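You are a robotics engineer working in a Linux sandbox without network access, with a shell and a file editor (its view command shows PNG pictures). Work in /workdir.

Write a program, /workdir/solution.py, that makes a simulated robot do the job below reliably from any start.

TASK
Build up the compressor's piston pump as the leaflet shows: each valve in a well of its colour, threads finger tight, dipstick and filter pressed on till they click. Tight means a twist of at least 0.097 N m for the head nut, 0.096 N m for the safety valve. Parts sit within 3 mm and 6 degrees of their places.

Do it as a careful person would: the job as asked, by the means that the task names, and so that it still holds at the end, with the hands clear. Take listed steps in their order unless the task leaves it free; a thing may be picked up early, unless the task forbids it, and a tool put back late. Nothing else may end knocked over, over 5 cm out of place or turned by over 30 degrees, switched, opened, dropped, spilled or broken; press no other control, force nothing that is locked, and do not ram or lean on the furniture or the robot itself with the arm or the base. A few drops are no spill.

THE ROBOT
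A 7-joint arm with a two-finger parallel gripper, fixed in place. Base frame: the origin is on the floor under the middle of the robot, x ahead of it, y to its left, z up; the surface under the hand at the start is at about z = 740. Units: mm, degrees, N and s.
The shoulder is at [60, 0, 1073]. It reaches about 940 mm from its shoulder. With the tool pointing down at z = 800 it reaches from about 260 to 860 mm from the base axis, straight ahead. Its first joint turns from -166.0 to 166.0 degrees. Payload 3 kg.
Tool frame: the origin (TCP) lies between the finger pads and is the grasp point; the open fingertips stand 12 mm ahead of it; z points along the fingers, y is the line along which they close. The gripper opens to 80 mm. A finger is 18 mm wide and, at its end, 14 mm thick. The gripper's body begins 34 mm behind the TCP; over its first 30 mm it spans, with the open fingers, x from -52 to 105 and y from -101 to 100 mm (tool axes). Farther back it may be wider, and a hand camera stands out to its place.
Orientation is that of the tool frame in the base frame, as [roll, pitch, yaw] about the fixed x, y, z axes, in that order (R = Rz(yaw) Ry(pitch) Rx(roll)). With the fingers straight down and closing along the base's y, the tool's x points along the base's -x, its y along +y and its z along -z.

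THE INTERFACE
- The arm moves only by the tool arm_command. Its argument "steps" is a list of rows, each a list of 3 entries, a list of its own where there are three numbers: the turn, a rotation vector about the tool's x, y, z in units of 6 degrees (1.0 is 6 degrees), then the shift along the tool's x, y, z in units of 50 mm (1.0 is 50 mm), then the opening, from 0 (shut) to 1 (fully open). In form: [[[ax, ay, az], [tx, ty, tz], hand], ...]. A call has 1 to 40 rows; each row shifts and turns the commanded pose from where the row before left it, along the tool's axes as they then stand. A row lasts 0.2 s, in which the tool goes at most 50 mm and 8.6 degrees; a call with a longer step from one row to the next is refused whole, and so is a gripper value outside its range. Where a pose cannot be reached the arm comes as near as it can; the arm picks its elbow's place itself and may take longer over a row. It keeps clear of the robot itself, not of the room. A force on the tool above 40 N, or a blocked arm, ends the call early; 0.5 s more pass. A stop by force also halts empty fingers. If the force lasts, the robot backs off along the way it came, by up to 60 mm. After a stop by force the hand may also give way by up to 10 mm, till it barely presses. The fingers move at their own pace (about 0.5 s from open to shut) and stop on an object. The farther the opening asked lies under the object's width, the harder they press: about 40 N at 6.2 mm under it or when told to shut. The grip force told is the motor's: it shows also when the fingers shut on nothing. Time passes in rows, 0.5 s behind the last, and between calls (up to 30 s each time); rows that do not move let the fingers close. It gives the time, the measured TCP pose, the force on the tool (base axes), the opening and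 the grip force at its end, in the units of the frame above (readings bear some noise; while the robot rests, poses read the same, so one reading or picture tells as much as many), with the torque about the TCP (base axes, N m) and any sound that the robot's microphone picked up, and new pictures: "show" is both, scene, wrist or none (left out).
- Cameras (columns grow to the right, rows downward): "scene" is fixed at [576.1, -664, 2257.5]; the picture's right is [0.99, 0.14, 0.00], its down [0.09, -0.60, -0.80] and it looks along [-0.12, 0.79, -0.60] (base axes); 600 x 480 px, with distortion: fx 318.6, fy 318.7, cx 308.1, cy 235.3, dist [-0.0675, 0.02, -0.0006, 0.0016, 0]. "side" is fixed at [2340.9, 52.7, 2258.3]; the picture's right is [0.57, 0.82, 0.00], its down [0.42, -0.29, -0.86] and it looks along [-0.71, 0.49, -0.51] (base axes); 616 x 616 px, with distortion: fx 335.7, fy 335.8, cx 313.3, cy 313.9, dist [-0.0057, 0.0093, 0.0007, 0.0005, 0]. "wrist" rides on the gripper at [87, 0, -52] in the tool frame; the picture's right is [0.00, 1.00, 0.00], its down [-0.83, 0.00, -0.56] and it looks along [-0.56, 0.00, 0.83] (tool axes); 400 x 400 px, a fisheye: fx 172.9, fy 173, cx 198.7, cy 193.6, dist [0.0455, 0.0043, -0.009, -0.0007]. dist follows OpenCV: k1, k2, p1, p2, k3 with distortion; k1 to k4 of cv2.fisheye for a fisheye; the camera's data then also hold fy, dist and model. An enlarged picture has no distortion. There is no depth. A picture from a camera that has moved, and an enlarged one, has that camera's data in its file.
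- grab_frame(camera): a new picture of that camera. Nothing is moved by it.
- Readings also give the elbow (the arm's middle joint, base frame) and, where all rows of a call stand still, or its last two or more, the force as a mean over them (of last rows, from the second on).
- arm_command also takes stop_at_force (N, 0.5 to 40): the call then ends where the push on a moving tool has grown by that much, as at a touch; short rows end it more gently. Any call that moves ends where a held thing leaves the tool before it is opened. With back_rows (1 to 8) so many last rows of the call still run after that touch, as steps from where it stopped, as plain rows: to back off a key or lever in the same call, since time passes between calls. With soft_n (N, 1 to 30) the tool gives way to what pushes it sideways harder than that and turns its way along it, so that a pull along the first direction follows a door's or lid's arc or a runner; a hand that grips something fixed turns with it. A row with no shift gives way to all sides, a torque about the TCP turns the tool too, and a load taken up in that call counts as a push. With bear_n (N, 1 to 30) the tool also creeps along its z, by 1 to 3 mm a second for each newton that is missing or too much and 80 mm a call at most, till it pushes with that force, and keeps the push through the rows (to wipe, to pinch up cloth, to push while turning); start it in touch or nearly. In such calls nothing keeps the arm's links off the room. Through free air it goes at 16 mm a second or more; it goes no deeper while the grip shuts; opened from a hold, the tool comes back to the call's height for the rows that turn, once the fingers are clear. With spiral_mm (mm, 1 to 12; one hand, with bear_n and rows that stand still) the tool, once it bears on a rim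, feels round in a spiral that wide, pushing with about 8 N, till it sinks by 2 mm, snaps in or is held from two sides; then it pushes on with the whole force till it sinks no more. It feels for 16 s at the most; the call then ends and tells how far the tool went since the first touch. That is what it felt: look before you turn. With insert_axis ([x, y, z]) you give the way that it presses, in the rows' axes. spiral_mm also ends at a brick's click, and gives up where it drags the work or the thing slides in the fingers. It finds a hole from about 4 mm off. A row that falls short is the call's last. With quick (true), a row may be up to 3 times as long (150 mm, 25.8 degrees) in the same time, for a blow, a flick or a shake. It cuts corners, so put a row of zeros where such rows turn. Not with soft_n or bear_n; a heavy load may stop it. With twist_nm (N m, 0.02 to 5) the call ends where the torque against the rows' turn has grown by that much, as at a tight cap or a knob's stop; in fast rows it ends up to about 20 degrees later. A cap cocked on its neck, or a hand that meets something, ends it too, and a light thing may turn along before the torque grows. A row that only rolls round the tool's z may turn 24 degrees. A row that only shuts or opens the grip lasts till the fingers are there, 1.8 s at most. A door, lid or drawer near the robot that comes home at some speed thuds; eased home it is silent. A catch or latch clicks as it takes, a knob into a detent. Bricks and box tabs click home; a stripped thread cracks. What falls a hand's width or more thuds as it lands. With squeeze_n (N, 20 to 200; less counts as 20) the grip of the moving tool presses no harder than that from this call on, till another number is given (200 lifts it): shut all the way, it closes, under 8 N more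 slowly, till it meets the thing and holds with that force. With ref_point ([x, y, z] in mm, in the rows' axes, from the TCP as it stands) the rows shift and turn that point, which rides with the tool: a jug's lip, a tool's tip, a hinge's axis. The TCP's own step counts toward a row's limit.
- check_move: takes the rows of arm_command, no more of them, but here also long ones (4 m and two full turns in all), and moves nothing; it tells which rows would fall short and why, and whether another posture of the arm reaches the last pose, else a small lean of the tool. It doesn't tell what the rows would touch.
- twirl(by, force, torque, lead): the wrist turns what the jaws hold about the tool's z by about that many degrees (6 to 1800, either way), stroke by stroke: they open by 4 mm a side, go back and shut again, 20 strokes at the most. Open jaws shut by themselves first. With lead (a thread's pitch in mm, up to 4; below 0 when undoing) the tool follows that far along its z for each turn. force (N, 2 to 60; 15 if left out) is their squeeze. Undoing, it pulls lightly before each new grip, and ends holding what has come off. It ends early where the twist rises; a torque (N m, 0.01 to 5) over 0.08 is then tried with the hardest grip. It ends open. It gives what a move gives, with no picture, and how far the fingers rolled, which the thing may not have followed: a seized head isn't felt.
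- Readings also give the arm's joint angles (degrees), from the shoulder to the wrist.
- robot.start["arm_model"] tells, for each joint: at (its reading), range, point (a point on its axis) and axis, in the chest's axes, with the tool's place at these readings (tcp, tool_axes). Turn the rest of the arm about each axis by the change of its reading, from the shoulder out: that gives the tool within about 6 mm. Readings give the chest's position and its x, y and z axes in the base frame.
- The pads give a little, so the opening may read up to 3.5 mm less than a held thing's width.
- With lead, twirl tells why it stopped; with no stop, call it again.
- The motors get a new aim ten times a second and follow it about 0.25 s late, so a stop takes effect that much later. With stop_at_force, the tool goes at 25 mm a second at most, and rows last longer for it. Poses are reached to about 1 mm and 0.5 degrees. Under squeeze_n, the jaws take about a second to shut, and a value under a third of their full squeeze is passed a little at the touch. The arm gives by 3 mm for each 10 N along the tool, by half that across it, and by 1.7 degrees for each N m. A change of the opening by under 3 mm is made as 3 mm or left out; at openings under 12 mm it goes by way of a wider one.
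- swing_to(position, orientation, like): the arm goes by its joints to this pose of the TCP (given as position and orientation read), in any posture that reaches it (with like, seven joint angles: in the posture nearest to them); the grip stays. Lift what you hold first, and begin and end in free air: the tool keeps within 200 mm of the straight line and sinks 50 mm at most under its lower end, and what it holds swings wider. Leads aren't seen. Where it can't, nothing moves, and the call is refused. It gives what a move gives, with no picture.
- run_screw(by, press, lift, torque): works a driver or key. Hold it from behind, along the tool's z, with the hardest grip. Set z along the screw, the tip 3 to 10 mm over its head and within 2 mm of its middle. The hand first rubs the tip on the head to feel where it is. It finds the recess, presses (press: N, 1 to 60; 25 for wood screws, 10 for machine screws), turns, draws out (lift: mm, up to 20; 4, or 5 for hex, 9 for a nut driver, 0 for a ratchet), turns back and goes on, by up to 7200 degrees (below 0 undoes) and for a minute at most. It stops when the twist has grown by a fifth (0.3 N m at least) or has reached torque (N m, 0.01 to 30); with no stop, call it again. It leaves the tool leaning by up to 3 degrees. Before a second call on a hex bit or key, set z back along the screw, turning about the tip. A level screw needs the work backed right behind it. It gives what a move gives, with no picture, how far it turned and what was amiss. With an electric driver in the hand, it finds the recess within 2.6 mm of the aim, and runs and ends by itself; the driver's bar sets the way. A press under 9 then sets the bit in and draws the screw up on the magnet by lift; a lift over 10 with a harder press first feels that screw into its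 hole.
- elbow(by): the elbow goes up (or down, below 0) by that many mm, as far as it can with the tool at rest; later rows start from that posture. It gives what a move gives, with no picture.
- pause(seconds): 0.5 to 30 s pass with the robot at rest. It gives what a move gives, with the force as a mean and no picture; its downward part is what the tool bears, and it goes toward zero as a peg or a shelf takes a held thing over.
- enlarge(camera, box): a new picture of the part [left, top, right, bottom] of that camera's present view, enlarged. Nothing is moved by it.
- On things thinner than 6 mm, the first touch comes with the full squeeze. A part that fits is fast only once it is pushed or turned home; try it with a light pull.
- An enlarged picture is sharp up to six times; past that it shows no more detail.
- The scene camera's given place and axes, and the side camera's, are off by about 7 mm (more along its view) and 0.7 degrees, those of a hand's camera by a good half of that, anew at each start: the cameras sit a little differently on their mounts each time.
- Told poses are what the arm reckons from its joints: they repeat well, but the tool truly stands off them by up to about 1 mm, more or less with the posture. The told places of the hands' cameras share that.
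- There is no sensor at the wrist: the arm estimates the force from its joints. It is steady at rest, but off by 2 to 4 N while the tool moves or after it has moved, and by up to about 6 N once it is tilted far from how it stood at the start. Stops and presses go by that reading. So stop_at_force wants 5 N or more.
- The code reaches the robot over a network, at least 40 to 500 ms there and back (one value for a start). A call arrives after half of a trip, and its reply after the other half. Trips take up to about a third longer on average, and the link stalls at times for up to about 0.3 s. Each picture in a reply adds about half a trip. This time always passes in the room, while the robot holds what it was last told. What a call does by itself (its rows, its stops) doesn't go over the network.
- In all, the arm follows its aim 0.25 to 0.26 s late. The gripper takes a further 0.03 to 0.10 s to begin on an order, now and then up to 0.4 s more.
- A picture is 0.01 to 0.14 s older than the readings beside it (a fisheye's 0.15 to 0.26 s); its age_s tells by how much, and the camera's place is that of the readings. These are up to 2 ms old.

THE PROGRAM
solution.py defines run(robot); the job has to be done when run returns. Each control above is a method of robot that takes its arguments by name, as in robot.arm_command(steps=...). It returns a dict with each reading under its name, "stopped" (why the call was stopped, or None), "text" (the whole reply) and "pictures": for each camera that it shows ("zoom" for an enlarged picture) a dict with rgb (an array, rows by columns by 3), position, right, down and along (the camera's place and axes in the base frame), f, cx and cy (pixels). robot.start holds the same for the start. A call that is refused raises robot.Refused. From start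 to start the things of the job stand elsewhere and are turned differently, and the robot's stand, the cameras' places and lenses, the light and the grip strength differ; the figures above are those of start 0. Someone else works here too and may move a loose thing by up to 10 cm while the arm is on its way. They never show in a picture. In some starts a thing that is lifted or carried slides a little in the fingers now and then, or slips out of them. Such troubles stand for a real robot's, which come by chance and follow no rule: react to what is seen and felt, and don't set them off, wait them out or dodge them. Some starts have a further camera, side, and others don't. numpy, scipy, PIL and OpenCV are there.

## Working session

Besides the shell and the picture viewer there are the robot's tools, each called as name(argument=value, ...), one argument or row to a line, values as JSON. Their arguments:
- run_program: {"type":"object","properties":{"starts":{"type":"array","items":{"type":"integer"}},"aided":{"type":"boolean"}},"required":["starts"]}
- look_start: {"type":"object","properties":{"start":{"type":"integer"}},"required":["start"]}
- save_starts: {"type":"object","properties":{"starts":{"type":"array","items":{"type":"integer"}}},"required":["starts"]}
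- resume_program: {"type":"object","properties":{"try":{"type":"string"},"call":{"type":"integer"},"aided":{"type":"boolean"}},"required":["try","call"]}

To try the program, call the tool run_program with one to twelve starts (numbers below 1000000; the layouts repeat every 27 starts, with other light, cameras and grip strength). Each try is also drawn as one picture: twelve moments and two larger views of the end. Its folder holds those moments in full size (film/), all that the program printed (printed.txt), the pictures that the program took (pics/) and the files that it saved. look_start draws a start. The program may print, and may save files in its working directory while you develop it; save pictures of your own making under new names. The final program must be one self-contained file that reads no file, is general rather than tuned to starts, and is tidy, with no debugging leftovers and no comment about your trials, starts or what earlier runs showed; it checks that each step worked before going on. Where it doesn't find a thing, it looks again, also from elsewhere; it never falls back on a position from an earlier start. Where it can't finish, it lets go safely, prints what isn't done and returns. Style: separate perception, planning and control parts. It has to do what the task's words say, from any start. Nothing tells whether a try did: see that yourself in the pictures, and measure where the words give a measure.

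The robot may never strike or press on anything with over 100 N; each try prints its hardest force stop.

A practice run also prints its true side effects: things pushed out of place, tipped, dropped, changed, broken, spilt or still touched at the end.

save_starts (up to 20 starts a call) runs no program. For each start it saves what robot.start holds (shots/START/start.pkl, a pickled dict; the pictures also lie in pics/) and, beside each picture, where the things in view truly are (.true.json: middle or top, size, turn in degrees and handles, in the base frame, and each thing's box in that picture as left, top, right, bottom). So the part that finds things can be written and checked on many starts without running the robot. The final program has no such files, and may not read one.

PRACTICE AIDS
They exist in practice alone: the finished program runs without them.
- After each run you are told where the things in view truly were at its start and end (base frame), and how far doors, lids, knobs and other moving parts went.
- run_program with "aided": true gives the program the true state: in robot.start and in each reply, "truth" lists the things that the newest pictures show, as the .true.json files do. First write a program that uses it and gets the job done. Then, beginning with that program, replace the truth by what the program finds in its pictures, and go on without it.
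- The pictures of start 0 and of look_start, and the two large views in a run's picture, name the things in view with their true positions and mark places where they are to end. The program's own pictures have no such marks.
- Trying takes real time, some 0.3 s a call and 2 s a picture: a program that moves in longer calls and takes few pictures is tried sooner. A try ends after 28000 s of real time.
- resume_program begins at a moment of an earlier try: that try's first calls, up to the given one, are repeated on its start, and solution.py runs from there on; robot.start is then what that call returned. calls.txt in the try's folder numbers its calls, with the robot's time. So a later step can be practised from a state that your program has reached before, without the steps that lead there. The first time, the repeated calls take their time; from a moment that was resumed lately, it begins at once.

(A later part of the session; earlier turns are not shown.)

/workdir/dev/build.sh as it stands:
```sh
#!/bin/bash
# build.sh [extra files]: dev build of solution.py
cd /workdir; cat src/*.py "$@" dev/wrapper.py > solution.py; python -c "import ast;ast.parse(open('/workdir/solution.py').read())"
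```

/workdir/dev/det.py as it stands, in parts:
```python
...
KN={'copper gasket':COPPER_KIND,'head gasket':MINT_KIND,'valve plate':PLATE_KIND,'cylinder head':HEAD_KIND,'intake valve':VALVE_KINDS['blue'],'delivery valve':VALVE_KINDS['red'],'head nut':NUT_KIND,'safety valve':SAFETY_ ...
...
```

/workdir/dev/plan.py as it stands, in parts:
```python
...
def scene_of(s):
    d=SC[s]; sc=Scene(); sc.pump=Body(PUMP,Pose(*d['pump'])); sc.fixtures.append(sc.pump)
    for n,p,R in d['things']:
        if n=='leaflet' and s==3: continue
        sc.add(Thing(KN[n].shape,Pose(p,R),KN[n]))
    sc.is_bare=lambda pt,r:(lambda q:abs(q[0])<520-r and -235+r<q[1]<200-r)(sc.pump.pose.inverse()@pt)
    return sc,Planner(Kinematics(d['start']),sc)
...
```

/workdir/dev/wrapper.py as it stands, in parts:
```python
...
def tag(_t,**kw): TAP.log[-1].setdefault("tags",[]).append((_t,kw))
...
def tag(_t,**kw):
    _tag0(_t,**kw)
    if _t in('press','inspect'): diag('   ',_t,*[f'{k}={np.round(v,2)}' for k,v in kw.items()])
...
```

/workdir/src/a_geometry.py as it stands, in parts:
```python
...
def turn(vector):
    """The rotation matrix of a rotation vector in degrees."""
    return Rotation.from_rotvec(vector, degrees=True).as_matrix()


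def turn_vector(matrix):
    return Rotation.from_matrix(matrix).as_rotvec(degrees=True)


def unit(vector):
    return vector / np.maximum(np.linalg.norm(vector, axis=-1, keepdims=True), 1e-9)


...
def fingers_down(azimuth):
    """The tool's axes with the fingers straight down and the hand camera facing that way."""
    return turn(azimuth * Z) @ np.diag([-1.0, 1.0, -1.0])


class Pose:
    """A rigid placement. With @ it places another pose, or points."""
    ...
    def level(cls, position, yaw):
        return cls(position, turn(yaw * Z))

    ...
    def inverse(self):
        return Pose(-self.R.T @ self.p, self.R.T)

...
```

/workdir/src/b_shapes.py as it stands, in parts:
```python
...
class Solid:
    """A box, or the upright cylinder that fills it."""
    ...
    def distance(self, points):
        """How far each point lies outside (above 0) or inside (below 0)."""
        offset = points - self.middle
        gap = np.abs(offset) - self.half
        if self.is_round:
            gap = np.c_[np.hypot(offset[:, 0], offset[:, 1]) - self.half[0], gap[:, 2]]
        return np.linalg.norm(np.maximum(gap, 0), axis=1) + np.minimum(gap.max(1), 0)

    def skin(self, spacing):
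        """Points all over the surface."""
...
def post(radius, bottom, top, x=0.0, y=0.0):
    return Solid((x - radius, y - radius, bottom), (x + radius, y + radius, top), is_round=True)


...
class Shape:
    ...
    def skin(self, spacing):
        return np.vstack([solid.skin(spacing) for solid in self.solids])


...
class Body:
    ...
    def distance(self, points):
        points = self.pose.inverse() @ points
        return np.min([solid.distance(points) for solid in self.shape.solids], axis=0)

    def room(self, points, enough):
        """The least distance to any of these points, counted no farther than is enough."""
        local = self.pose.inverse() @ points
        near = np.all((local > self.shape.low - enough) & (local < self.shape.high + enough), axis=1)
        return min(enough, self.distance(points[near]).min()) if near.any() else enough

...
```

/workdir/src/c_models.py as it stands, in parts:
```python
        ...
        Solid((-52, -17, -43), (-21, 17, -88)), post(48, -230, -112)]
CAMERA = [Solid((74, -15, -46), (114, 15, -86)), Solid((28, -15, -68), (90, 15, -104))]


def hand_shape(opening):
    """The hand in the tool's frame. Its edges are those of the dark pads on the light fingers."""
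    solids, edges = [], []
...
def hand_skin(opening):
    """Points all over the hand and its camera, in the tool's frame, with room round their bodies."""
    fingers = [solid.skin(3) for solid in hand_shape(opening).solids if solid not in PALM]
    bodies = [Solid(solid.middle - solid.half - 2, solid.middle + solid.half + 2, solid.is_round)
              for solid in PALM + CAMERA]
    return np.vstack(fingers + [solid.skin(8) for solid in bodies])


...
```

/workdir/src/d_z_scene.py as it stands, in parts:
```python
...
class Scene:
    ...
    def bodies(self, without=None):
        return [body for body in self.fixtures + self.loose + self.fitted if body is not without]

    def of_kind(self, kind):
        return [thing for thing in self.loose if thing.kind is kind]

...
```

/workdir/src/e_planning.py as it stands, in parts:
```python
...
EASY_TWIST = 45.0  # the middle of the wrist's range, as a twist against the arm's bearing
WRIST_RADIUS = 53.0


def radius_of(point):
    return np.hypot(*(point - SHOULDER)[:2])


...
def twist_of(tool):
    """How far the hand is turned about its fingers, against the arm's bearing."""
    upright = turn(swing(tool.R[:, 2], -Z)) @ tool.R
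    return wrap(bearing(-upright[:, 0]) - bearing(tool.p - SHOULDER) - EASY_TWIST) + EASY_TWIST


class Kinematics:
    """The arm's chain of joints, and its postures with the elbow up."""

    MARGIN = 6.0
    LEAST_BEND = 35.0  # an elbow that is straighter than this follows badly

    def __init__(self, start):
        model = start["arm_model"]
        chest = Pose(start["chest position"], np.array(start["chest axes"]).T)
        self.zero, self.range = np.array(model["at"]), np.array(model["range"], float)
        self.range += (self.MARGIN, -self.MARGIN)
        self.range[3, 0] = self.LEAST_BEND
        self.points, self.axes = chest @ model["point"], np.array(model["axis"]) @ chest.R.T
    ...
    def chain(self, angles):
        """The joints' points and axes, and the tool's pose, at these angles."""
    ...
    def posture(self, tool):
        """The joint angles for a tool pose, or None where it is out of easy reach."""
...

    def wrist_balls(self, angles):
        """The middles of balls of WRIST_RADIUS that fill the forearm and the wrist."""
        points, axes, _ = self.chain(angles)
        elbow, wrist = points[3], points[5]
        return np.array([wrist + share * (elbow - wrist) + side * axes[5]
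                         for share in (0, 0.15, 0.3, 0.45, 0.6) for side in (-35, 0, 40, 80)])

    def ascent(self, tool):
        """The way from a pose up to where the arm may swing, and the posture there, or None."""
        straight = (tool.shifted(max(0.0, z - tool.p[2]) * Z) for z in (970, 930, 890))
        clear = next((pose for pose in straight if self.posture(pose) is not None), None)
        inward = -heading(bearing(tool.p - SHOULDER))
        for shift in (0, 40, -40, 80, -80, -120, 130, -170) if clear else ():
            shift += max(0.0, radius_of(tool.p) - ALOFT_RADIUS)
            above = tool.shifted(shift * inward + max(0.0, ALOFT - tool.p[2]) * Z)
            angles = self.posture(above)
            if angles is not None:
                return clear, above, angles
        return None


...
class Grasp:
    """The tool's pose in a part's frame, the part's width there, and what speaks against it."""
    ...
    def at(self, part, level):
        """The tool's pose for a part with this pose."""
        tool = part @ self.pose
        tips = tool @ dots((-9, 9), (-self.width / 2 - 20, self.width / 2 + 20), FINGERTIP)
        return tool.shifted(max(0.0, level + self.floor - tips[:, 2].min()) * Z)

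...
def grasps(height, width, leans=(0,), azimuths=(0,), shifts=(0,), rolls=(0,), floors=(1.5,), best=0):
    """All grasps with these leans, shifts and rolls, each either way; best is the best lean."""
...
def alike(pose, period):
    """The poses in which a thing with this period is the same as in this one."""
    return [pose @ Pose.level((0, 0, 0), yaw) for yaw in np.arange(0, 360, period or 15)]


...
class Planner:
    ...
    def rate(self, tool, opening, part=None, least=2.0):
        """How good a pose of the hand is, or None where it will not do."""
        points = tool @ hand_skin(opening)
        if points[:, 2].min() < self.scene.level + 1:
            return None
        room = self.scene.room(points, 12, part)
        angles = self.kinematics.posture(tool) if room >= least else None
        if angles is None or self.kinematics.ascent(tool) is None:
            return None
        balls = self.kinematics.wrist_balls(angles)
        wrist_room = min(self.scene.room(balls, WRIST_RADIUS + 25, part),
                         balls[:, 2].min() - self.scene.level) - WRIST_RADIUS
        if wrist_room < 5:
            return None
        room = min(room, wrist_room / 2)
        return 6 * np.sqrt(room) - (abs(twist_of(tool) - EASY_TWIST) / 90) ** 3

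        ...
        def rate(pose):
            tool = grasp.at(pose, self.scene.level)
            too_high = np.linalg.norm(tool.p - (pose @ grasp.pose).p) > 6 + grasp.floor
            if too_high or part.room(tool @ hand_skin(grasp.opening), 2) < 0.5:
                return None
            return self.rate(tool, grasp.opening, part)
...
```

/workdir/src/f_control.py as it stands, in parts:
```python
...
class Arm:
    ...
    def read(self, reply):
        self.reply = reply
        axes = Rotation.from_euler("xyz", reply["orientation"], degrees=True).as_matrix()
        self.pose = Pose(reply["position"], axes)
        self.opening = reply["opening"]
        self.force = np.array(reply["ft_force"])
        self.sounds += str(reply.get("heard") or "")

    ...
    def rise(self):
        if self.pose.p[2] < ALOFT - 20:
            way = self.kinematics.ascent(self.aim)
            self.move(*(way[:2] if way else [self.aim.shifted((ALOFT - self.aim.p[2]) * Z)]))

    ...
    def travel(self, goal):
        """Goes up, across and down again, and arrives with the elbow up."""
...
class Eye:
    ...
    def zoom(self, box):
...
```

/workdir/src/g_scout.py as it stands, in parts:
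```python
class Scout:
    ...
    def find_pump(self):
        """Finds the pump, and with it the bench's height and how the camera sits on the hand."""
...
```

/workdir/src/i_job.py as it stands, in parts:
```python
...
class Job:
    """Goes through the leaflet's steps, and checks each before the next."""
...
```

View /workdir/view/a.png

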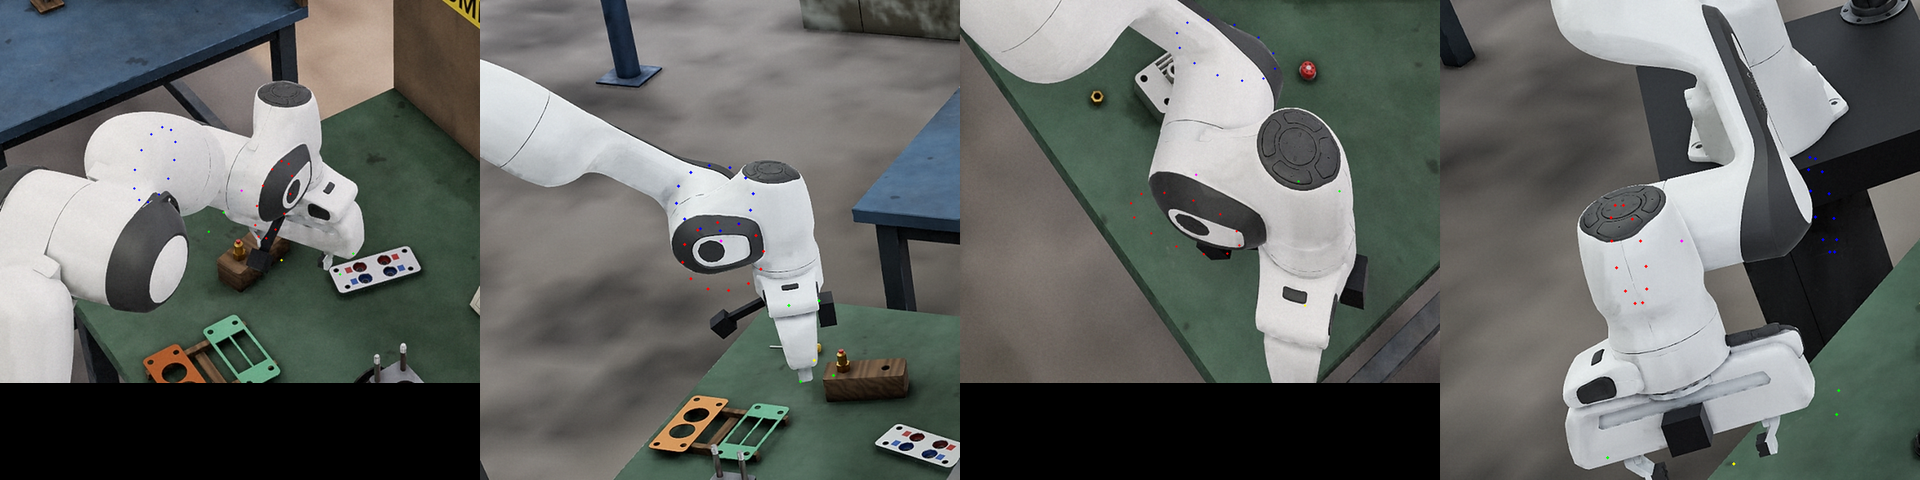

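```bash
cd /workdir && python - <<'EOF'
s=open('src/e_planning.py').read()
i=s.index("    def wrist_balls"); j=s.index("    def ascent")
s=s[:i]+'''    def wrist_skin(self, angles):
        """Points all over the wrist and the forearm."""
        points, axes, _ = self.chain(angles)
        along = axes[4] * np.sign(axes[4] @ (points[3] - points[5]))
        return Pose(points[5], np.c_[along, np.cross(axes[5], along), axes[5]]) @ WRIST_SKIN

'''+s[j:]
s=s.replace("WRIST_RADIUS = 53.0\n","")
s=s.replace('''        balls = self.kinematics.wrist_balls(angles)
        wrist_room = min(self.scene.room(balls, WRIST_RADIUS + 25, part),
                         balls[:, 2].min() - self.scene.level) - WRIST_RADIUS
        if wrist_room < 5:
''','''        points = self.kinematics.wrist_skin(angles)
        wrist_room = min(self.scene.room(points, 24, part), points[:, 2].min() - self.scene.level)
        if wrist_room < 3:
''').replace("LEAST_BEND = 35.0","LEAST_BEND = 32.0")
open('src/e_planning.py','w').write(s)
s=open('src/c_models.py').read()
s=s.replace('''(90, 15, -104))]
''','''(90, 15, -104))]
# In the wrist's frame z is the axis of the sixth joint, and x points along the forearm.
WRIST_SKIN = np.vstack([post(50, -46, 128).skin(8), Solid((0, -35, 55), (170, 35, 122)).skin(10),
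                        post(56, 120, 330).skin(12)[:, ::-1]])
''')
open('src/c_models.py','w').write(s)
EOF
cd dev && cat > rich.py <<'EOF'
from plan import *
H={'head nut':(10,13),'intake valve':(12,19),'delivery valve':(12,19),'pleated element':(18,36),'valve plate':(10,56),'safety valve':(24,17),'pump dipstick':(20,14),'head gasket':(3,56),'filter base':(10,49),'filter cover':(20,50),'cylinder head':(27,56)}
def rich(a):
    s,n,xy=a; sc,pl=scene_of(s); K=pl.kinematics
    part=min(sc.of_kind(KN[n]),key=lambda t:np.linalg.norm((sc.pump.pose.inverse()@t.pose.p)[:2]-xy)); h,w=H[n]; k=part.kind; res=[]; why={}
    dip=n=='pump dipstick'
    G=grasps(h,w,np.arange(40,141,10) if dip else np.arange(0,46,5),azimuths=(0,180) if w==56 else (0,),shifts=(0,18,36) if w==56 and 'gasket' not in n else (0,),rolls=(0,4) if w==56 else (0,15,30) if dip else (0,),floors=(1.5,8) if dip else (1.5,))
    if dip: G=[Grasp(Pose((0,0,hh),turn(r*Z)@fingers_down(0)@turn(l*Y)),14,0,f) for hh in(12,22,32) for r in(0,-15,15) for l in list(range(40,141,10))+list(range(-140,-39,10)) for f in (1.5,8)]
    for g in G:
        for pose in alike(part.pose,180 if dip else k.period):
            tool=g.at(pose,740)
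            if np.linalg.norm(tool.p-(pose@g.pose).p)>12+g.floor: continue
            pts=tool@hand_skin(g.width+8)
            if pts[:,2].min()<741: why['bench']=why.get('bench',0)+1; continue
            ang=K.posture(tool)
            if ang is None: why['ik']=why.get('ik',0)+1; continue
            rooms=[(b.room(pts,30),getattr(getattr(b,'kind',None),'name','fix%d'%i)) for i,b in enumerate(sc.bodies(part))]; hr=min(rooms); wr=sc.room(K.wrist_skin(ang),30,part)
            res.append((min(hr[0],wr),hr,wr,np.round(turn_vector(fingers_down(0).T@g.pose.R)),g.pose.p,g.floor,twist_of(tool),ang[3],K.ascent(tool) is not None,part.room(pts,9)))
    res.sort(key=lambda r:-r[0]); o=f'{s} {n} r{radius_of(part.pose.p):.0f} {xy} ok {sum(r[0]>2 for r in res)}/{len(res)} '
    for r in res[:1]: o+=f'hand {r[1][0]:.1f} {r[1][1]} wrist {r[2]:.1f} g {r[3]} {r[4]} fl {r[5]} tw {r[6]:.0f} q4 {r[7]:.0f} {r[8]} own {r[9]:.1f}'
    return o
if __name__=='__main__':
    N,D,V,E,P='head nut','pump dipstick','delivery valve','pleated element','valve plate'
    C=[(1,N,(60,105)),(1,N,(-28,-74)),(2,V,(42,145)),(2,'intake valve',(42,145)),(4,N,(-161,159)),(6,D,(-205,95)),(6,'head gasket',(-250,-43)),(6,N,(-3,97)),(6,'safety valve',(-274,54)),(6,E,(94,129)),(8,D,(-148,-11)),(8,N,(-76,114)),(9,D,(-101,-74)),(10,'safety valve',(-416,47)),(12,V,(-26,-73)),(13,D,(-8,-126)),(13,P,(-145,90)),(13,N,(-31,149)),(13,E,(65,147)),(14,P,(-522,52)),(16,N,(134,109)),(16,E,(86,116)),(17,P,(-222,54)),(17,N,(6,83)),(18,D,(-123,79)),(19,D,(-140,-29)),(20,D,(-491,-113)),(20,V,(38,144))]
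    from multiprocessing import Pool
    for r in Pool(2).imap(rich,C): print(r,flush=True)
EOF
OMP_NUM_THREADS=1 timeout 570 python rich.py
```

```text
1 head nut r671 (60, 105) ok 0/79 hand 1.5 leaflet wrist 2.3 g [0. 5. 0.] [ 0.  0. 10.] fl 1.5 tw 171 q4 100 True own 4.0
1 head nut r480 (-28, -74) ok 0/73 hand -8.5 fix1 wrist 30.0 g [ 0. 45.  0.] [ 0.  0. 10.] fl 1.5 tw 153 q4 138 True own 4.0
2 delivery valve r801 (42, 145) ok 8/126 hand 11.1 fix1 wrist 9.0 g [ 0. -5.  0.] [ 0.  0. 12.] fl 1.5 tw 40 q4 46 True own 3.5
2 intake valve r684 (42, 145) ok 226/300 hand 30.0 blue valve wrist 30.0 g [  0. -15.   0.] [ 0.  0. 12.] fl 1.5 tw -29 q4 102 True own 3.5
4 head nut r843 (-161, 159) ok 4/12 hand 10.3 fix1 wrist 10.2 g [  0. -20.   0.] [ 0.  0. 10.] fl 1.5 tw -9 q4 48 True own 4.0
6 pump dipstick r824 (-205, 95) ok 0/97 hand -2.3 fix1 wrist 30.0 g [-13.  99.  11.] [ 0.  0. 22.] fl 1.5 tw -29 q4 34 True own 0.9
6 head gasket r724 (-250, -43) ok 2/72 hand 3.5 safety valve wrist 30.0 g [-68.   6. 165.] [0. 0. 3.] fl 1.5 tw 72 q4 48 True own -0.6
6 head nut r764 (-3, 97) ok 0/54 hand -3.0 fix1 wrist 17.5 g [ 0. -5.  0.] [ 0.  0. 10.] fl 1.5 tw 192 q4 52 True own 4.0
6 safety valve r820 (-274, 54) ok 0/24 hand 1.6 drilled block wrist 30.0 g [  0. -10.   0.] [ 0.  0. 24.] fl 1.5 tw -30 q4 48 True own 4.0
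6 pleated element r784 (94, 129) ok 7/193 hand 14.6 fix1 wrist 17.4 g [0. 0. 0.] [ 0.  0. 18.] fl 1.5 tw 22 q4 51 True own 4.0
8 pump dipstick r603 (-148, -11) ok 0/187 hand -12.8 fix1 wrist 30.0 g [ 14. 109. -10.] [ 0.  0. 12.] fl 8 tw -14 q4 100 True own 0.2
8 head nut r678 (-76, 114) ok 0/78 hand -0.1 leaflet wrist -0.2 g [ 0. 15.  0.] [ 0.  0. 10.] fl 1.5 tw 166 q4 105 True own 4.0
9 pump dipstick r541 (-101, -74) ok 0/201 hand 1.9 fix1 wrist 30.0 g [-17. 129.   8.] [ 0.  0. 12.] fl 8 tw 131 q4 122 True own 0.2
10 safety valve r824 (-416, 47) ok 0/24 hand 1.6 drilled block wrist 30.0 g [  0. -10.   0.] [ 0.  0. 24.] fl 1.5 tw -27 q4 45 True own 4.0
12 delivery valve r514 (-26, -73) ok 0/301 hand 1.7 fix1 wrist 30.0 g [ 0. 45.  0.] [ 0.  0. 12.] fl 1.5 tw 159 q4 132 True own 3.5
13 pump dipstick r558 (-8, -126) ok 8/201 hand 15.1 fix1 wrist 30.0 g [ 18. 139.  -7.] [ 0.  0. 12.] fl 8 tw 98 q4 122 True own 0.4
13 valve plate r809 (-145, 90) ok 0/72 hand -12.8 fix1 wrist 19.6 g [  -8.   -6. -180.] [-36.   0.  10.] fl 1.5 tw 83 q4 33 True own 3.1
13 head nut r829 (-31, 149) ok 0/20 hand 9.0 leaflet wrist -2.6 g [ 0. 20.  0.] [ 0.  0. 10.] fl 1.5 tw 183 q4 58 True own 4.0
13 pleated element r810 (65, 147) ok 3/108 hand 11.2 fix1 wrist 11.3 g [ 0. -5.  0.] [ 0.  0. 18.] fl 1.5 tw 20 q4 40 True own 4.0
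14 valve plate r872 (-522, 52) ok 0/18 hand -7.1 drilled block wrist 30.0 g [  61.    6. -168.] [-36.   0.  10.] fl 1.5 tw 131 q4 38 True own 3.1
16 head nut r773 (134, 109) ok 0/52 hand -1.1 cylinder head wrist -1.1 g [ 0. 10.  0.] [ 0.  0. 10.] fl 1.5 tw 190 q4 72 True own 4.0
16 pleated element r763 (86, 116) ok 7/232 hand 9.0 fix1 wrist 24.3 g [0. 5. 0.] [ 0.  0. 18.] fl 1.5 tw 47 q4 56 True own 4.0
17 valve plate r693 (-222, 54) ok 205/354 hand 22.5 fix1 wrist 30.0 g [  46.    6. -173.] [36.  0. 10.] fl 1.5 tw 65 q4 71 True own 3.1
17 head nut r688 (6, 83) ok 0/67 hand -3.8 fix1 wrist 30.0 g [  0. -25.   0.] [ 0.  0. 10.] fl 1.5 tw 151 q4 59 True own 4.0
18 pump dipstick r656 (-123, 79) ok 0/185 hand -0.8 fix1 wrist 30.0 g [-18. 139.   7.] [ 0.  0. 12.] fl 8 tw 82 q4 67 True own 0.4
19 pump dipstick r526 (-140, -29) ok 0/136 hand -16.2 fix1 wrist 30.0 g [ 14. 109. -10.] [ 0.  0. 12.] fl 8 tw 31 q4 126 True own 0.2
20 pump dipstick r775 (-491, -113) ok 22/98 hand 20.8 safety valve wrist 30.0 g [ 13. -99.  11.] [ 0.  0. 32.] fl 8 tw 2 q4 44 True own 1.1
20 delivery valve r711 (38, 144) ok 0/278 hand 1.9 leaflet wrist 30.0 g [ 0. 10.  0.] [ 0.  0. 12.] fl 1.5 tw -25 q4 72 True own 3.5
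```

```bash
cd /workdir/dev && python - <<'EOF'
from rich import *
sc,pl=scene_of(12); K=pl.kinematics; print(K.range.T)
part=min(sc.of_kind(KN['delivery valve']),key=lambda t:np.linalg.norm((sc.pump.pose.inverse()@t.pose.p)[:2]-(-26,-73)))
for lean in (-10,-15,-20,-25,-30):
    g=Grasp(Pose((0,0,12),fingers_down(0)@turn(lean*Y)),19); tool=g.at(Pose.level(part.pose.p,sc.pump.pose.yaw+90),740); pts=tool@hand_skin(27); d=sc.pump.distance(pts)
    print(lean,pts[:,2].min()-740,d.min(),(tool.inverse()@pts[d.argmin()]),sc.pump.pose.inverse()@pts[d.argmin()],K.posture(tool),[(b.kind.name,round(b.room(pts,9))) for b in sc.loose if b.room(pts,9)<9 and b is not part])
EOF
cd /workdir && cat > dev/s3.py <<'EOF'
def run(robot):
    J=Job(robot); arm=J.arm; K=arm.kinematics; d=robot.start['pictures']['scene']; C=np.array(d['position'])
    def shot(pose,t):
        arm.travel(pose); q=np.array([d['right'],d['down'],d['along']])@(arm.pose@np.array([25,0,-55.])-d['position']); u=d['f']*q[:2]/q[2]+[d['cx'],d['cy']]
        robot.enlarge(camera='scene',box=[float(v) for v in np.r_[u-33,u+33]]); tag(t,tool=(arm.pose.p,arm.pose.R))
    p=np.array([500,-150,1400.]); v=unit(p-C)
    for name,ax in (('y',1),('x',0)):
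      for sg in (1,-1):
        best=None
        for a in range(0,360,10):
            e=unit(np.cross(v,Z)); z=turn(a*v)@e; R=np.c_[np.cross(sg*v,z),sg*v,z] if ax else np.c_[sg*v,np.cross(z,sg*v),z]
            if K.posture(Pose(p,R)) is not None and (best is None or R[2,2]<best[2,2]): best=R
        if best is not None: shot(Pose(p,best),name)
    J.scout.find_pump(); P=J.scene.pump.pose
    for (x,y,z,az,lean) in ((-215,0,40,0,0),(-100,-130,60,90,-20),(0,-170,40,90,-20),(100,-130,60,90,-20),(-100,100,90,270,-10),(-110,-60,130,90,0)):
        tool=P@Pose((x,y,z),fingers_down(az)@turn(lean*Y))
        if J.planner.rate(tool,80) is None: print('skip',x,y); continue
        arm.travel(tool); J.eye.zoom([94,60,304,270]); tag('side',pump=(P.p,P.R))
    arm.rise()
EOF
dev/build.sh dev/s3.py
```

```text
[[-158.  -93. -158.   32. -158.  -27. -203.]
 [ 158.   93.  158.  168.  158.  173.  113.]]
-10 1.5 -3.5808911410049404 [-47. -19. -41.] [ -7.44 -34.24 -48.58] [ 60.03  30.9    0.   135.36 -32.69   4.82  47.44] []
-15 1.5 -0.34125718815448636 [-9.  13.5 12. ] [ -39.94  -61.61 -105.84] [ 56.4   32.03   0.   132.   -67.15   3.19  78.16] []
-20 1.5 0.6810315072111713 [-6.  13.5 12. ] [ -39.94  -63.67 -105.37] [ 56.    32.83   0.   127.88 -95.56   3.77 105.94] []
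-25 1.5 1.3392739261106499 [-6.  13.5 12. ] [ -39.94  -62.9  -104.16] None [('red valve', 7)]
-30 -3.5025773880714723 2.070299294148572 [-3.  16.3 12. ] [ -42.74  -64.81 -104.5 ] None [('red valve', 1)]
```

run_program(
  starts=[0],
  aided=true,
)

```text
start 0: the program ran to its end; ended at 85 s after 53 calls; force stops 0; side effects: none; picture: runs/028_start0/film.png
truly, at the start (base frame, mm): copper gasket middle [88.0, 481.0, 755.0], turned -46.0 degrees; valve plate middle [317.0, 739.0, 745.0], turned -150.0 degrees; delivery valve middle [257.0, 482.0, 747.0], turned -173.0 degrees; intake valve middle [302.0, 253.0, 747.0], turned 45.0 degrees; head gasket middle [157.0, 548.0, 755.0], turned -46.0 degrees; cylinder head middle [615.0, 148.0, 767.0], turned -135.0 degrees; pleated element middle [487.0, 229.0, 751.0], turned 71.0 degrees; pump dipstick middle [-29.0, 677.0, 750.0], turned 128.0 degrees; safety valve middle [117.0, 704.0, 793.0], turned -28.0 degrees; filter base middle [726.0, 67.0, 749.0], turned 106.0 degrees; filter cover middle [752.0, 304.0, 754.0], turned -50.0 degrees; gasket rest middle [122.0, 515.0, 747.0], turned -46.0 degrees; drilled block middle [131.0, 730.0, 760.0], turned -28.0 degrees
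truly, at the end (base frame, mm): copper gasket middle [88.0, 481.0, 755.0], turned -46.0 degrees; valve plate middle [317.0, 739.0, 745.0], turned -150.0 degrees; delivery valve middle [257.0, 482.0, 747.0], turned -173.0 degrees; delivery valve middle [758.0, 172.0, 747.0], turned 129.0 degrees; intake valve middle [566.0, 274.0, 747.0], turned -20.0 degrees; intake valve middle [302.0, 253.0, 747.0], turned 45.0 degrees; head gasket middle [157.0, 548.0, 755.0], turned -46.0 degrees; cylinder head middle [615.0, 148.0, 767.0], turned -135.0 degrees; pleated element middle [487.0, 229.0, 751.0], turned 71.0 degrees; head nut middle [330.0, 349.0, 745.0], turned 162.0 degrees; head nut middle [362.0, 249.0, 745.0], turned -137.0 degrees; head nut middle [509.0, 100.0, 745.0], turned 14.0 degrees; pump dipstick middle [-29.0, 677.0, 750.0], turned 128.0 degrees; safety valve middle [117.0, 704.0, 793.0], turned -28.0 degrees; filter base middle [726.0, 67.0, 749.0], turned 106.0 degrees; filter cover middle [752.0, 304.0, 754.0], turned -50.0 degrees
skip -215 0
cpu 2 s, 53 calls
```

```bash
cd /workdir && ls -la . src dev && wc -l src/*.py && cat dev/build.sh && cat dev/wrapper.py
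```

```text
.:
total 120
drwxr-xr-x 10 agent agent  4096 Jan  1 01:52 .
drwxr-xr-x 22 root  root   4096 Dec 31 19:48 ..
drwxr-xr-x  2 agent agent  4096 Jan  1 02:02 dev
drwxr-xr-x  2 agent agent  4096 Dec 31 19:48 pics
drwxr-xr-x 47 agent agent  4096 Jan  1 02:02 runs
drwxr-xr-x 42 agent agent  4096 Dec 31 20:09 shots
-rw-r--r--  1 agent agent 80794 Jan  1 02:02 solution.py
drwxr-xr-x  2 agent agent  4096 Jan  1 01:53 src
drwxr-xr-x  2 agent agent  4096 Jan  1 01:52 src_old1
drwxr-xr-x  3 agent agent  4096 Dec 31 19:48 start0
drwxr-xr-x  2 agent agent  4096 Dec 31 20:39 view

dev:
total 324
drwxr-xr-x  2 agent agent  4096 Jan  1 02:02 .
drwxr-xr-x 10 agent agent  4096 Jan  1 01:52 ..
-rw-r--r--  1 agent agent  3536 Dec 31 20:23 base0.py
-rwxr-xr-x  1 agent agent   194 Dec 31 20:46 build.sh
-rw-r--r--  1 agent agent   471 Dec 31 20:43 cal2.pkl
-rw-r--r--  1 agent agent  1755 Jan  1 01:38 col.py
-rw-r--r--  1 agent agent   480 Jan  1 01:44 d2.py
-rw-r--r--  1 agent agent  1187 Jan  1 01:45 d3.py
-rw-r--r--  1 agent agent  1618 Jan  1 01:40 det.py
-rw-r--r--  1 agent agent   449 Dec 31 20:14 e1.py
-rw-r--r--  1 agent agent  1475 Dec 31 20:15 e2.py
-rw-r--r--  1 agent agent  1354 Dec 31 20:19 e3.py
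-rw-r--r--  1 agent agent  2435 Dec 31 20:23 e4.py
-rw-r--r--  1 agent agent   942 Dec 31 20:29 e5.py
-rw-r--r--  1 agent agent  3480 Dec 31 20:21 fit0.py
-rw-r--r--  1 agent agent   674 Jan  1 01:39 lf.py
-rw-r--r--  1 agent agent  4052 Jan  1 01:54 lib.py
-rw-r--r--  1 agent agent   344 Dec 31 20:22 m1.npy
-rw-r--r--  1 agent agent  1265 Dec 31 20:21 m1.py
-rw-r--r--  1 agent agent   879 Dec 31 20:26 m2.py
-rw-r--r--  1 agent agent  1510 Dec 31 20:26 m3.py
-rw-r--r--  1 agent agent   554 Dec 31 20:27 m4.py
-rw-r--r--  1 agent agent  1675 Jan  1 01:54 mkscenes.py
-rw-r--r--  1 agent agent  1003 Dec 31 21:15 mkstate.py
-rw-r--r--  1 agent agent   741 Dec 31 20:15 mont.py
-rw-r--r--  1 agent agent   737 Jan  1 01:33 mos.py
-rw-r--r--  1 agent agent  1735 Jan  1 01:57 plan.py
-rw-r--r--  1 agent agent  2722 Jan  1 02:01 rich.py
-rw-r--r--  1 agent agent   544 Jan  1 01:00 s1.py
-rw-r--r--  1 agent agent   580 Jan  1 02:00 s2.py
-rw-r--r--  1 agent agent  1277 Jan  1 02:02 s3.py
-rw-r--r--  1 agent agent 89956 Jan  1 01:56 scenes.pkl
-rw-r--r--  1 agent agent  1032 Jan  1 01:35 sheet.py
-rw-r--r--  1 agent agent  6267 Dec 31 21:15 state.py
-rw-r--r--  1 agent agent   671 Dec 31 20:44 t1.py
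-rw-r--r--  1 agent agent  1976 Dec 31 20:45 t2.py
-rw-r--r--  1 agent agent  3924 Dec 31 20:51 t3.py
-rw-r--r--  1 agent agent  1792 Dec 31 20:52 t4.py
-rw-r--r--  1 agent agent  1026 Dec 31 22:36 t5.py
-rw-r--r--  1 agent agent  1529 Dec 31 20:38 tools.py
-rw-r--r--  1 agent agent   904 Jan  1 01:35 tr.py
-rw-r--r--  1 agent agent   428 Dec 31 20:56 v.py
-rw-r--r--  1 agent agent   882 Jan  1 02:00 w.py
-rw-r--r--  1 agent agent  4044 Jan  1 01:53 wrapper.py
-rw-r--r--  1 agent agent  5527 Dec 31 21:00 x0.py
-rw-r--r--  1 agent agent  1420 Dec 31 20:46 x1.py
-rw-r--r--  1 agent agent  1133 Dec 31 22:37 x10.py
-rw-r--r--  1 agent agent  3260 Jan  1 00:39 x11.py
-rw-r--r--  1 agent agent  3071 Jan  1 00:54 x12.py
-rw-r--r--  1 agent agent  2330 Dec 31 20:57 x2.py
-rw-r--r--  1 agent agent  1113 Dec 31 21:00 x3.py
-rw-r--r--  1 agent agent  1023 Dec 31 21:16 x4.py
-rw-r--r--  1 agent agent   744 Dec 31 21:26 x5.py
-rw-r--r--  1 agent agent  1474 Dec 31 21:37 x6.py
-rw-r--r--  1 agent agent  1840 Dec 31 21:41 x7.py
-rw-r--r--  1 agent agent   903 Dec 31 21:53 x8.py
-rw-r--r--  1 agent agent  1241 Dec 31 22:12 x9.py
-rw-r--r--  1 agent agent  2397 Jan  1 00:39 xr.py

src:
total 104
drwxr-xr-x  2 agent agent  4096 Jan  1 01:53 .
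drwxr-xr-x 10 agent agent  4096 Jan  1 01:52 ..
-rw-r--r--  1 agent agent  2872 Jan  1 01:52 a_geometry.py
-rw-r--r--  1 agent agent  6225 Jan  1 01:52 b_shapes.py
-rw-r--r--  1 agent agent  5449 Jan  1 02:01 c_models.py
-rw-r--r--  1 agent agent  5930 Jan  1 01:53 c_q_kinds.py
-rw-r--r--  1 agent agent 10728 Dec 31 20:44 d_perception.py
-rw-r--r--  1 agent agent  3627 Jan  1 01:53 d_spot.py
-rw-r--r--  1 agent agent  2358 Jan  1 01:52 d_z_scene.py
-rw-r--r--  1 agent agent 14307 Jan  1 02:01 e_planning.py
-rw-r--r--  1 agent agent  7142 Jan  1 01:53 f_control.py
-rw-r--r--  1 agent agent  5446 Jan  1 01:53 g_scout.py
-rw-r--r--  1 agent agent  6668 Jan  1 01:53 h_hand.py
-rw-r--r--  1 agent agent  4721 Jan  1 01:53 i_job.py
   93 src/a_geometry.py
  136 src/b_shapes.py
   96 src/c_models.py
  121 src/c_q_kinds.py
  211 src/d_perception.py
   64 src/d_spot.py
   56 src/d_z_scene.py
  284 src/e_planning.py
  157 src/f_control.py
  105 src/g_scout.py
  135 src/h_hand.py
  112 src/i_job.py
 1570 total
#!/bin/bash
# build.sh [extra files]: dev build of solution.py
cd /workdir; cat src/*.py "$@" dev/wrapper.py > solution.py; python -c "import ast;ast.parse(open('/workdir/solution.py').read())"


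# ---------------- development wrapper (not part of the final program) ----------------
import pickle as _pickle, time as _time, traceback as _tb
np.set_printoptions(precision=2,suppress=True,linewidth=200)
class _Tap:
    def __init__(s, robot):
        s._r=robot; s.start=robot.start; s.Refused=robot.Refused; s.log=[]; s.n=0; s.truth={}; s.pics=[]; s.notes=[]
        s.log.append(dict(name='start',args={},reply=s._strip(robot.start)))
    def _strip(s,r):
        if r.get('truth') is not None: s.last_truth=r['truth']
        r=dict(r); r['pictures']={c:{k:v for k,v in p.items() if k!='rgb'} for c,p in r.get('pictures',{}).items()}; return r
    def __getattr__(s,name):
        f=getattr(s._r,name)
        def call(**kw):
            s.n+=1
            try: r=f(**kw)
            except s.Refused as e:
                s.log.append(dict(name=name,args=kw,refused=str(e))); raise
            s.log.append(dict(name=name,args=kw,reply=s._strip(r))); return r
        return call
_zoom=Eye.zoom
def _tapped_zoom(self,box):
    p=_zoom(self,box); p.n=TAP.n
    TAP.log[-1]['pic']=dict(tool=(p.tool.p,p.tool.R),mount=(self.mount.p,self.mount.R),opening=self.arm.opening); return p
Eye.zoom=_tapped_zoom
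def tag(_t,**kw): TAP.log[-1].setdefault("tags",[]).append((_t,kw))
_run=run
TAP=None
def run(robot):
    global TAP
    TAP=_Tap(robot); t=_time.process_time()
    try: _run(TAP)
    finally:
        _pickle.dump(TAP.log,open('log.pkl','wb')); print('cpu %.0f s, %d calls'%(_time.process_time()-t,TAP.n))
_DIAG=open('diag.txt','w') if __name__!='offline' else None
def diag(*a):
    c=[e for e in TAP.log if 'clock' in e.get('reply',{})][-1]['reply']['clock']
    print(f'[{TAP.n} {c:.0f}s]',*a,file=_DIAG,flush=True)
_tag0=tag
def tag(_t,**kw):
    _tag0(_t,**kw)
    if _t in('press','inspect'): diag('   ',_t,*[f'{k}={np.round(v,2)}' for k,v in kw.items()])
def _wrap(cls,name,after):
    f=getattr(cls,name)
    def g(self,*a,**k):
        t=_time.process_time()
        try: r=f(self,*a,**k)
        except Exception as e:
            if not getattr(e,'told',0): diag('   !!',name,repr(e)); e.told=1
            raise
        after(self,r,_time.process_time()-t,*a,**k); return r
    setattr(cls,name,g)
def _p6(p): return np.round(np.r_[p.p,turn_vector(p.R)],1)
_locate=locate
def locate(body,pictures,*a,**k):
    r=_locate(body,pictures,*a,**k); global _LAST; _LAST=r
    TAP.log[pictures[-1].n].setdefault('fits',[]).append(([n for n,v in globals().items() if v is body.shape][:1],(body.pose.p,body.pose.R),(r[0].p,r[0].R),r[1])); return r
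_wrap(Scout,'measure_pump',lambda s,r,t,*a:diag('pump',r,s.scene.pump and (s.scene.pump.pose.p,round(s.scene.pump.pose.yaw,1)),'mount',s.eye.mount.p))
_wrap(Scout,'confirm',lambda s,r,t,k,p:(diag('  rejected',k.name,p.p[:2].round()) if r is None else None,_tag0('confirm',kind=k.name,ok=r is not None)))
_wrap(Scout,'search',lambda s,r,t,*a,**k:(diag('searched',len(s.scene.views),'views; lacks',[k.name for k in BENCH_KINDS if s.scene.lacks(k)]),_tag0('scene',things=[(o.kind.name,o.pose.p,o.pose.R) for o in s.scene.loose],pump=(s.scene.pump.pose.p,s.scene.pump.pose.R))))
def _lean(g): return round(float(Pose(axes=g.pose.R@fingers_down(0).T).tilt))
_wrap(Job,'choose',lambda s,r,t,step,seat:diag(step.kind.name.upper(),'direct' if r[2] else 'MOVE to %s'%r[1].target.p.round(),'r %.0f'%radius_of(r[0].pose.p),'lean',_lean(r[1].grasp),r[1].grasp.pose.p,'cpu %.0f'%t))
_wrap(Hand,'take',lambda s,r,t,part,plan,sq:diag('    took ag %.2f'%_LAST[1],'off',(plan.source.inverse()@part.pose).p.round(1),'op',s.arm.opening))
_wrap(Hand,'look_at_held',lambda s,r,t,reach:(diag('      held',_p6(s.grasp.pose@s.held),'%.2f'%_LAST[1],'lag',s.arm.lag(r)[:3].round(1),'F',s.arm.force.round(),(s.arm.reply['stopped'] or '')[:12])))
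_wrap(Hand,'insert',lambda s,r,t,target,*a:diag('    in at',_p6(target.inverse()@s.arm.pose@s.held)))
_wrap(Hand,'screw',lambda s,r,t,*a:diag('    screwed'))
_wrap(Hand,'set_down',lambda s,r,t,*a:diag('    set down'))
_wrap(Job,'run',lambda s,r,t,*a:diag('DONE'))
```

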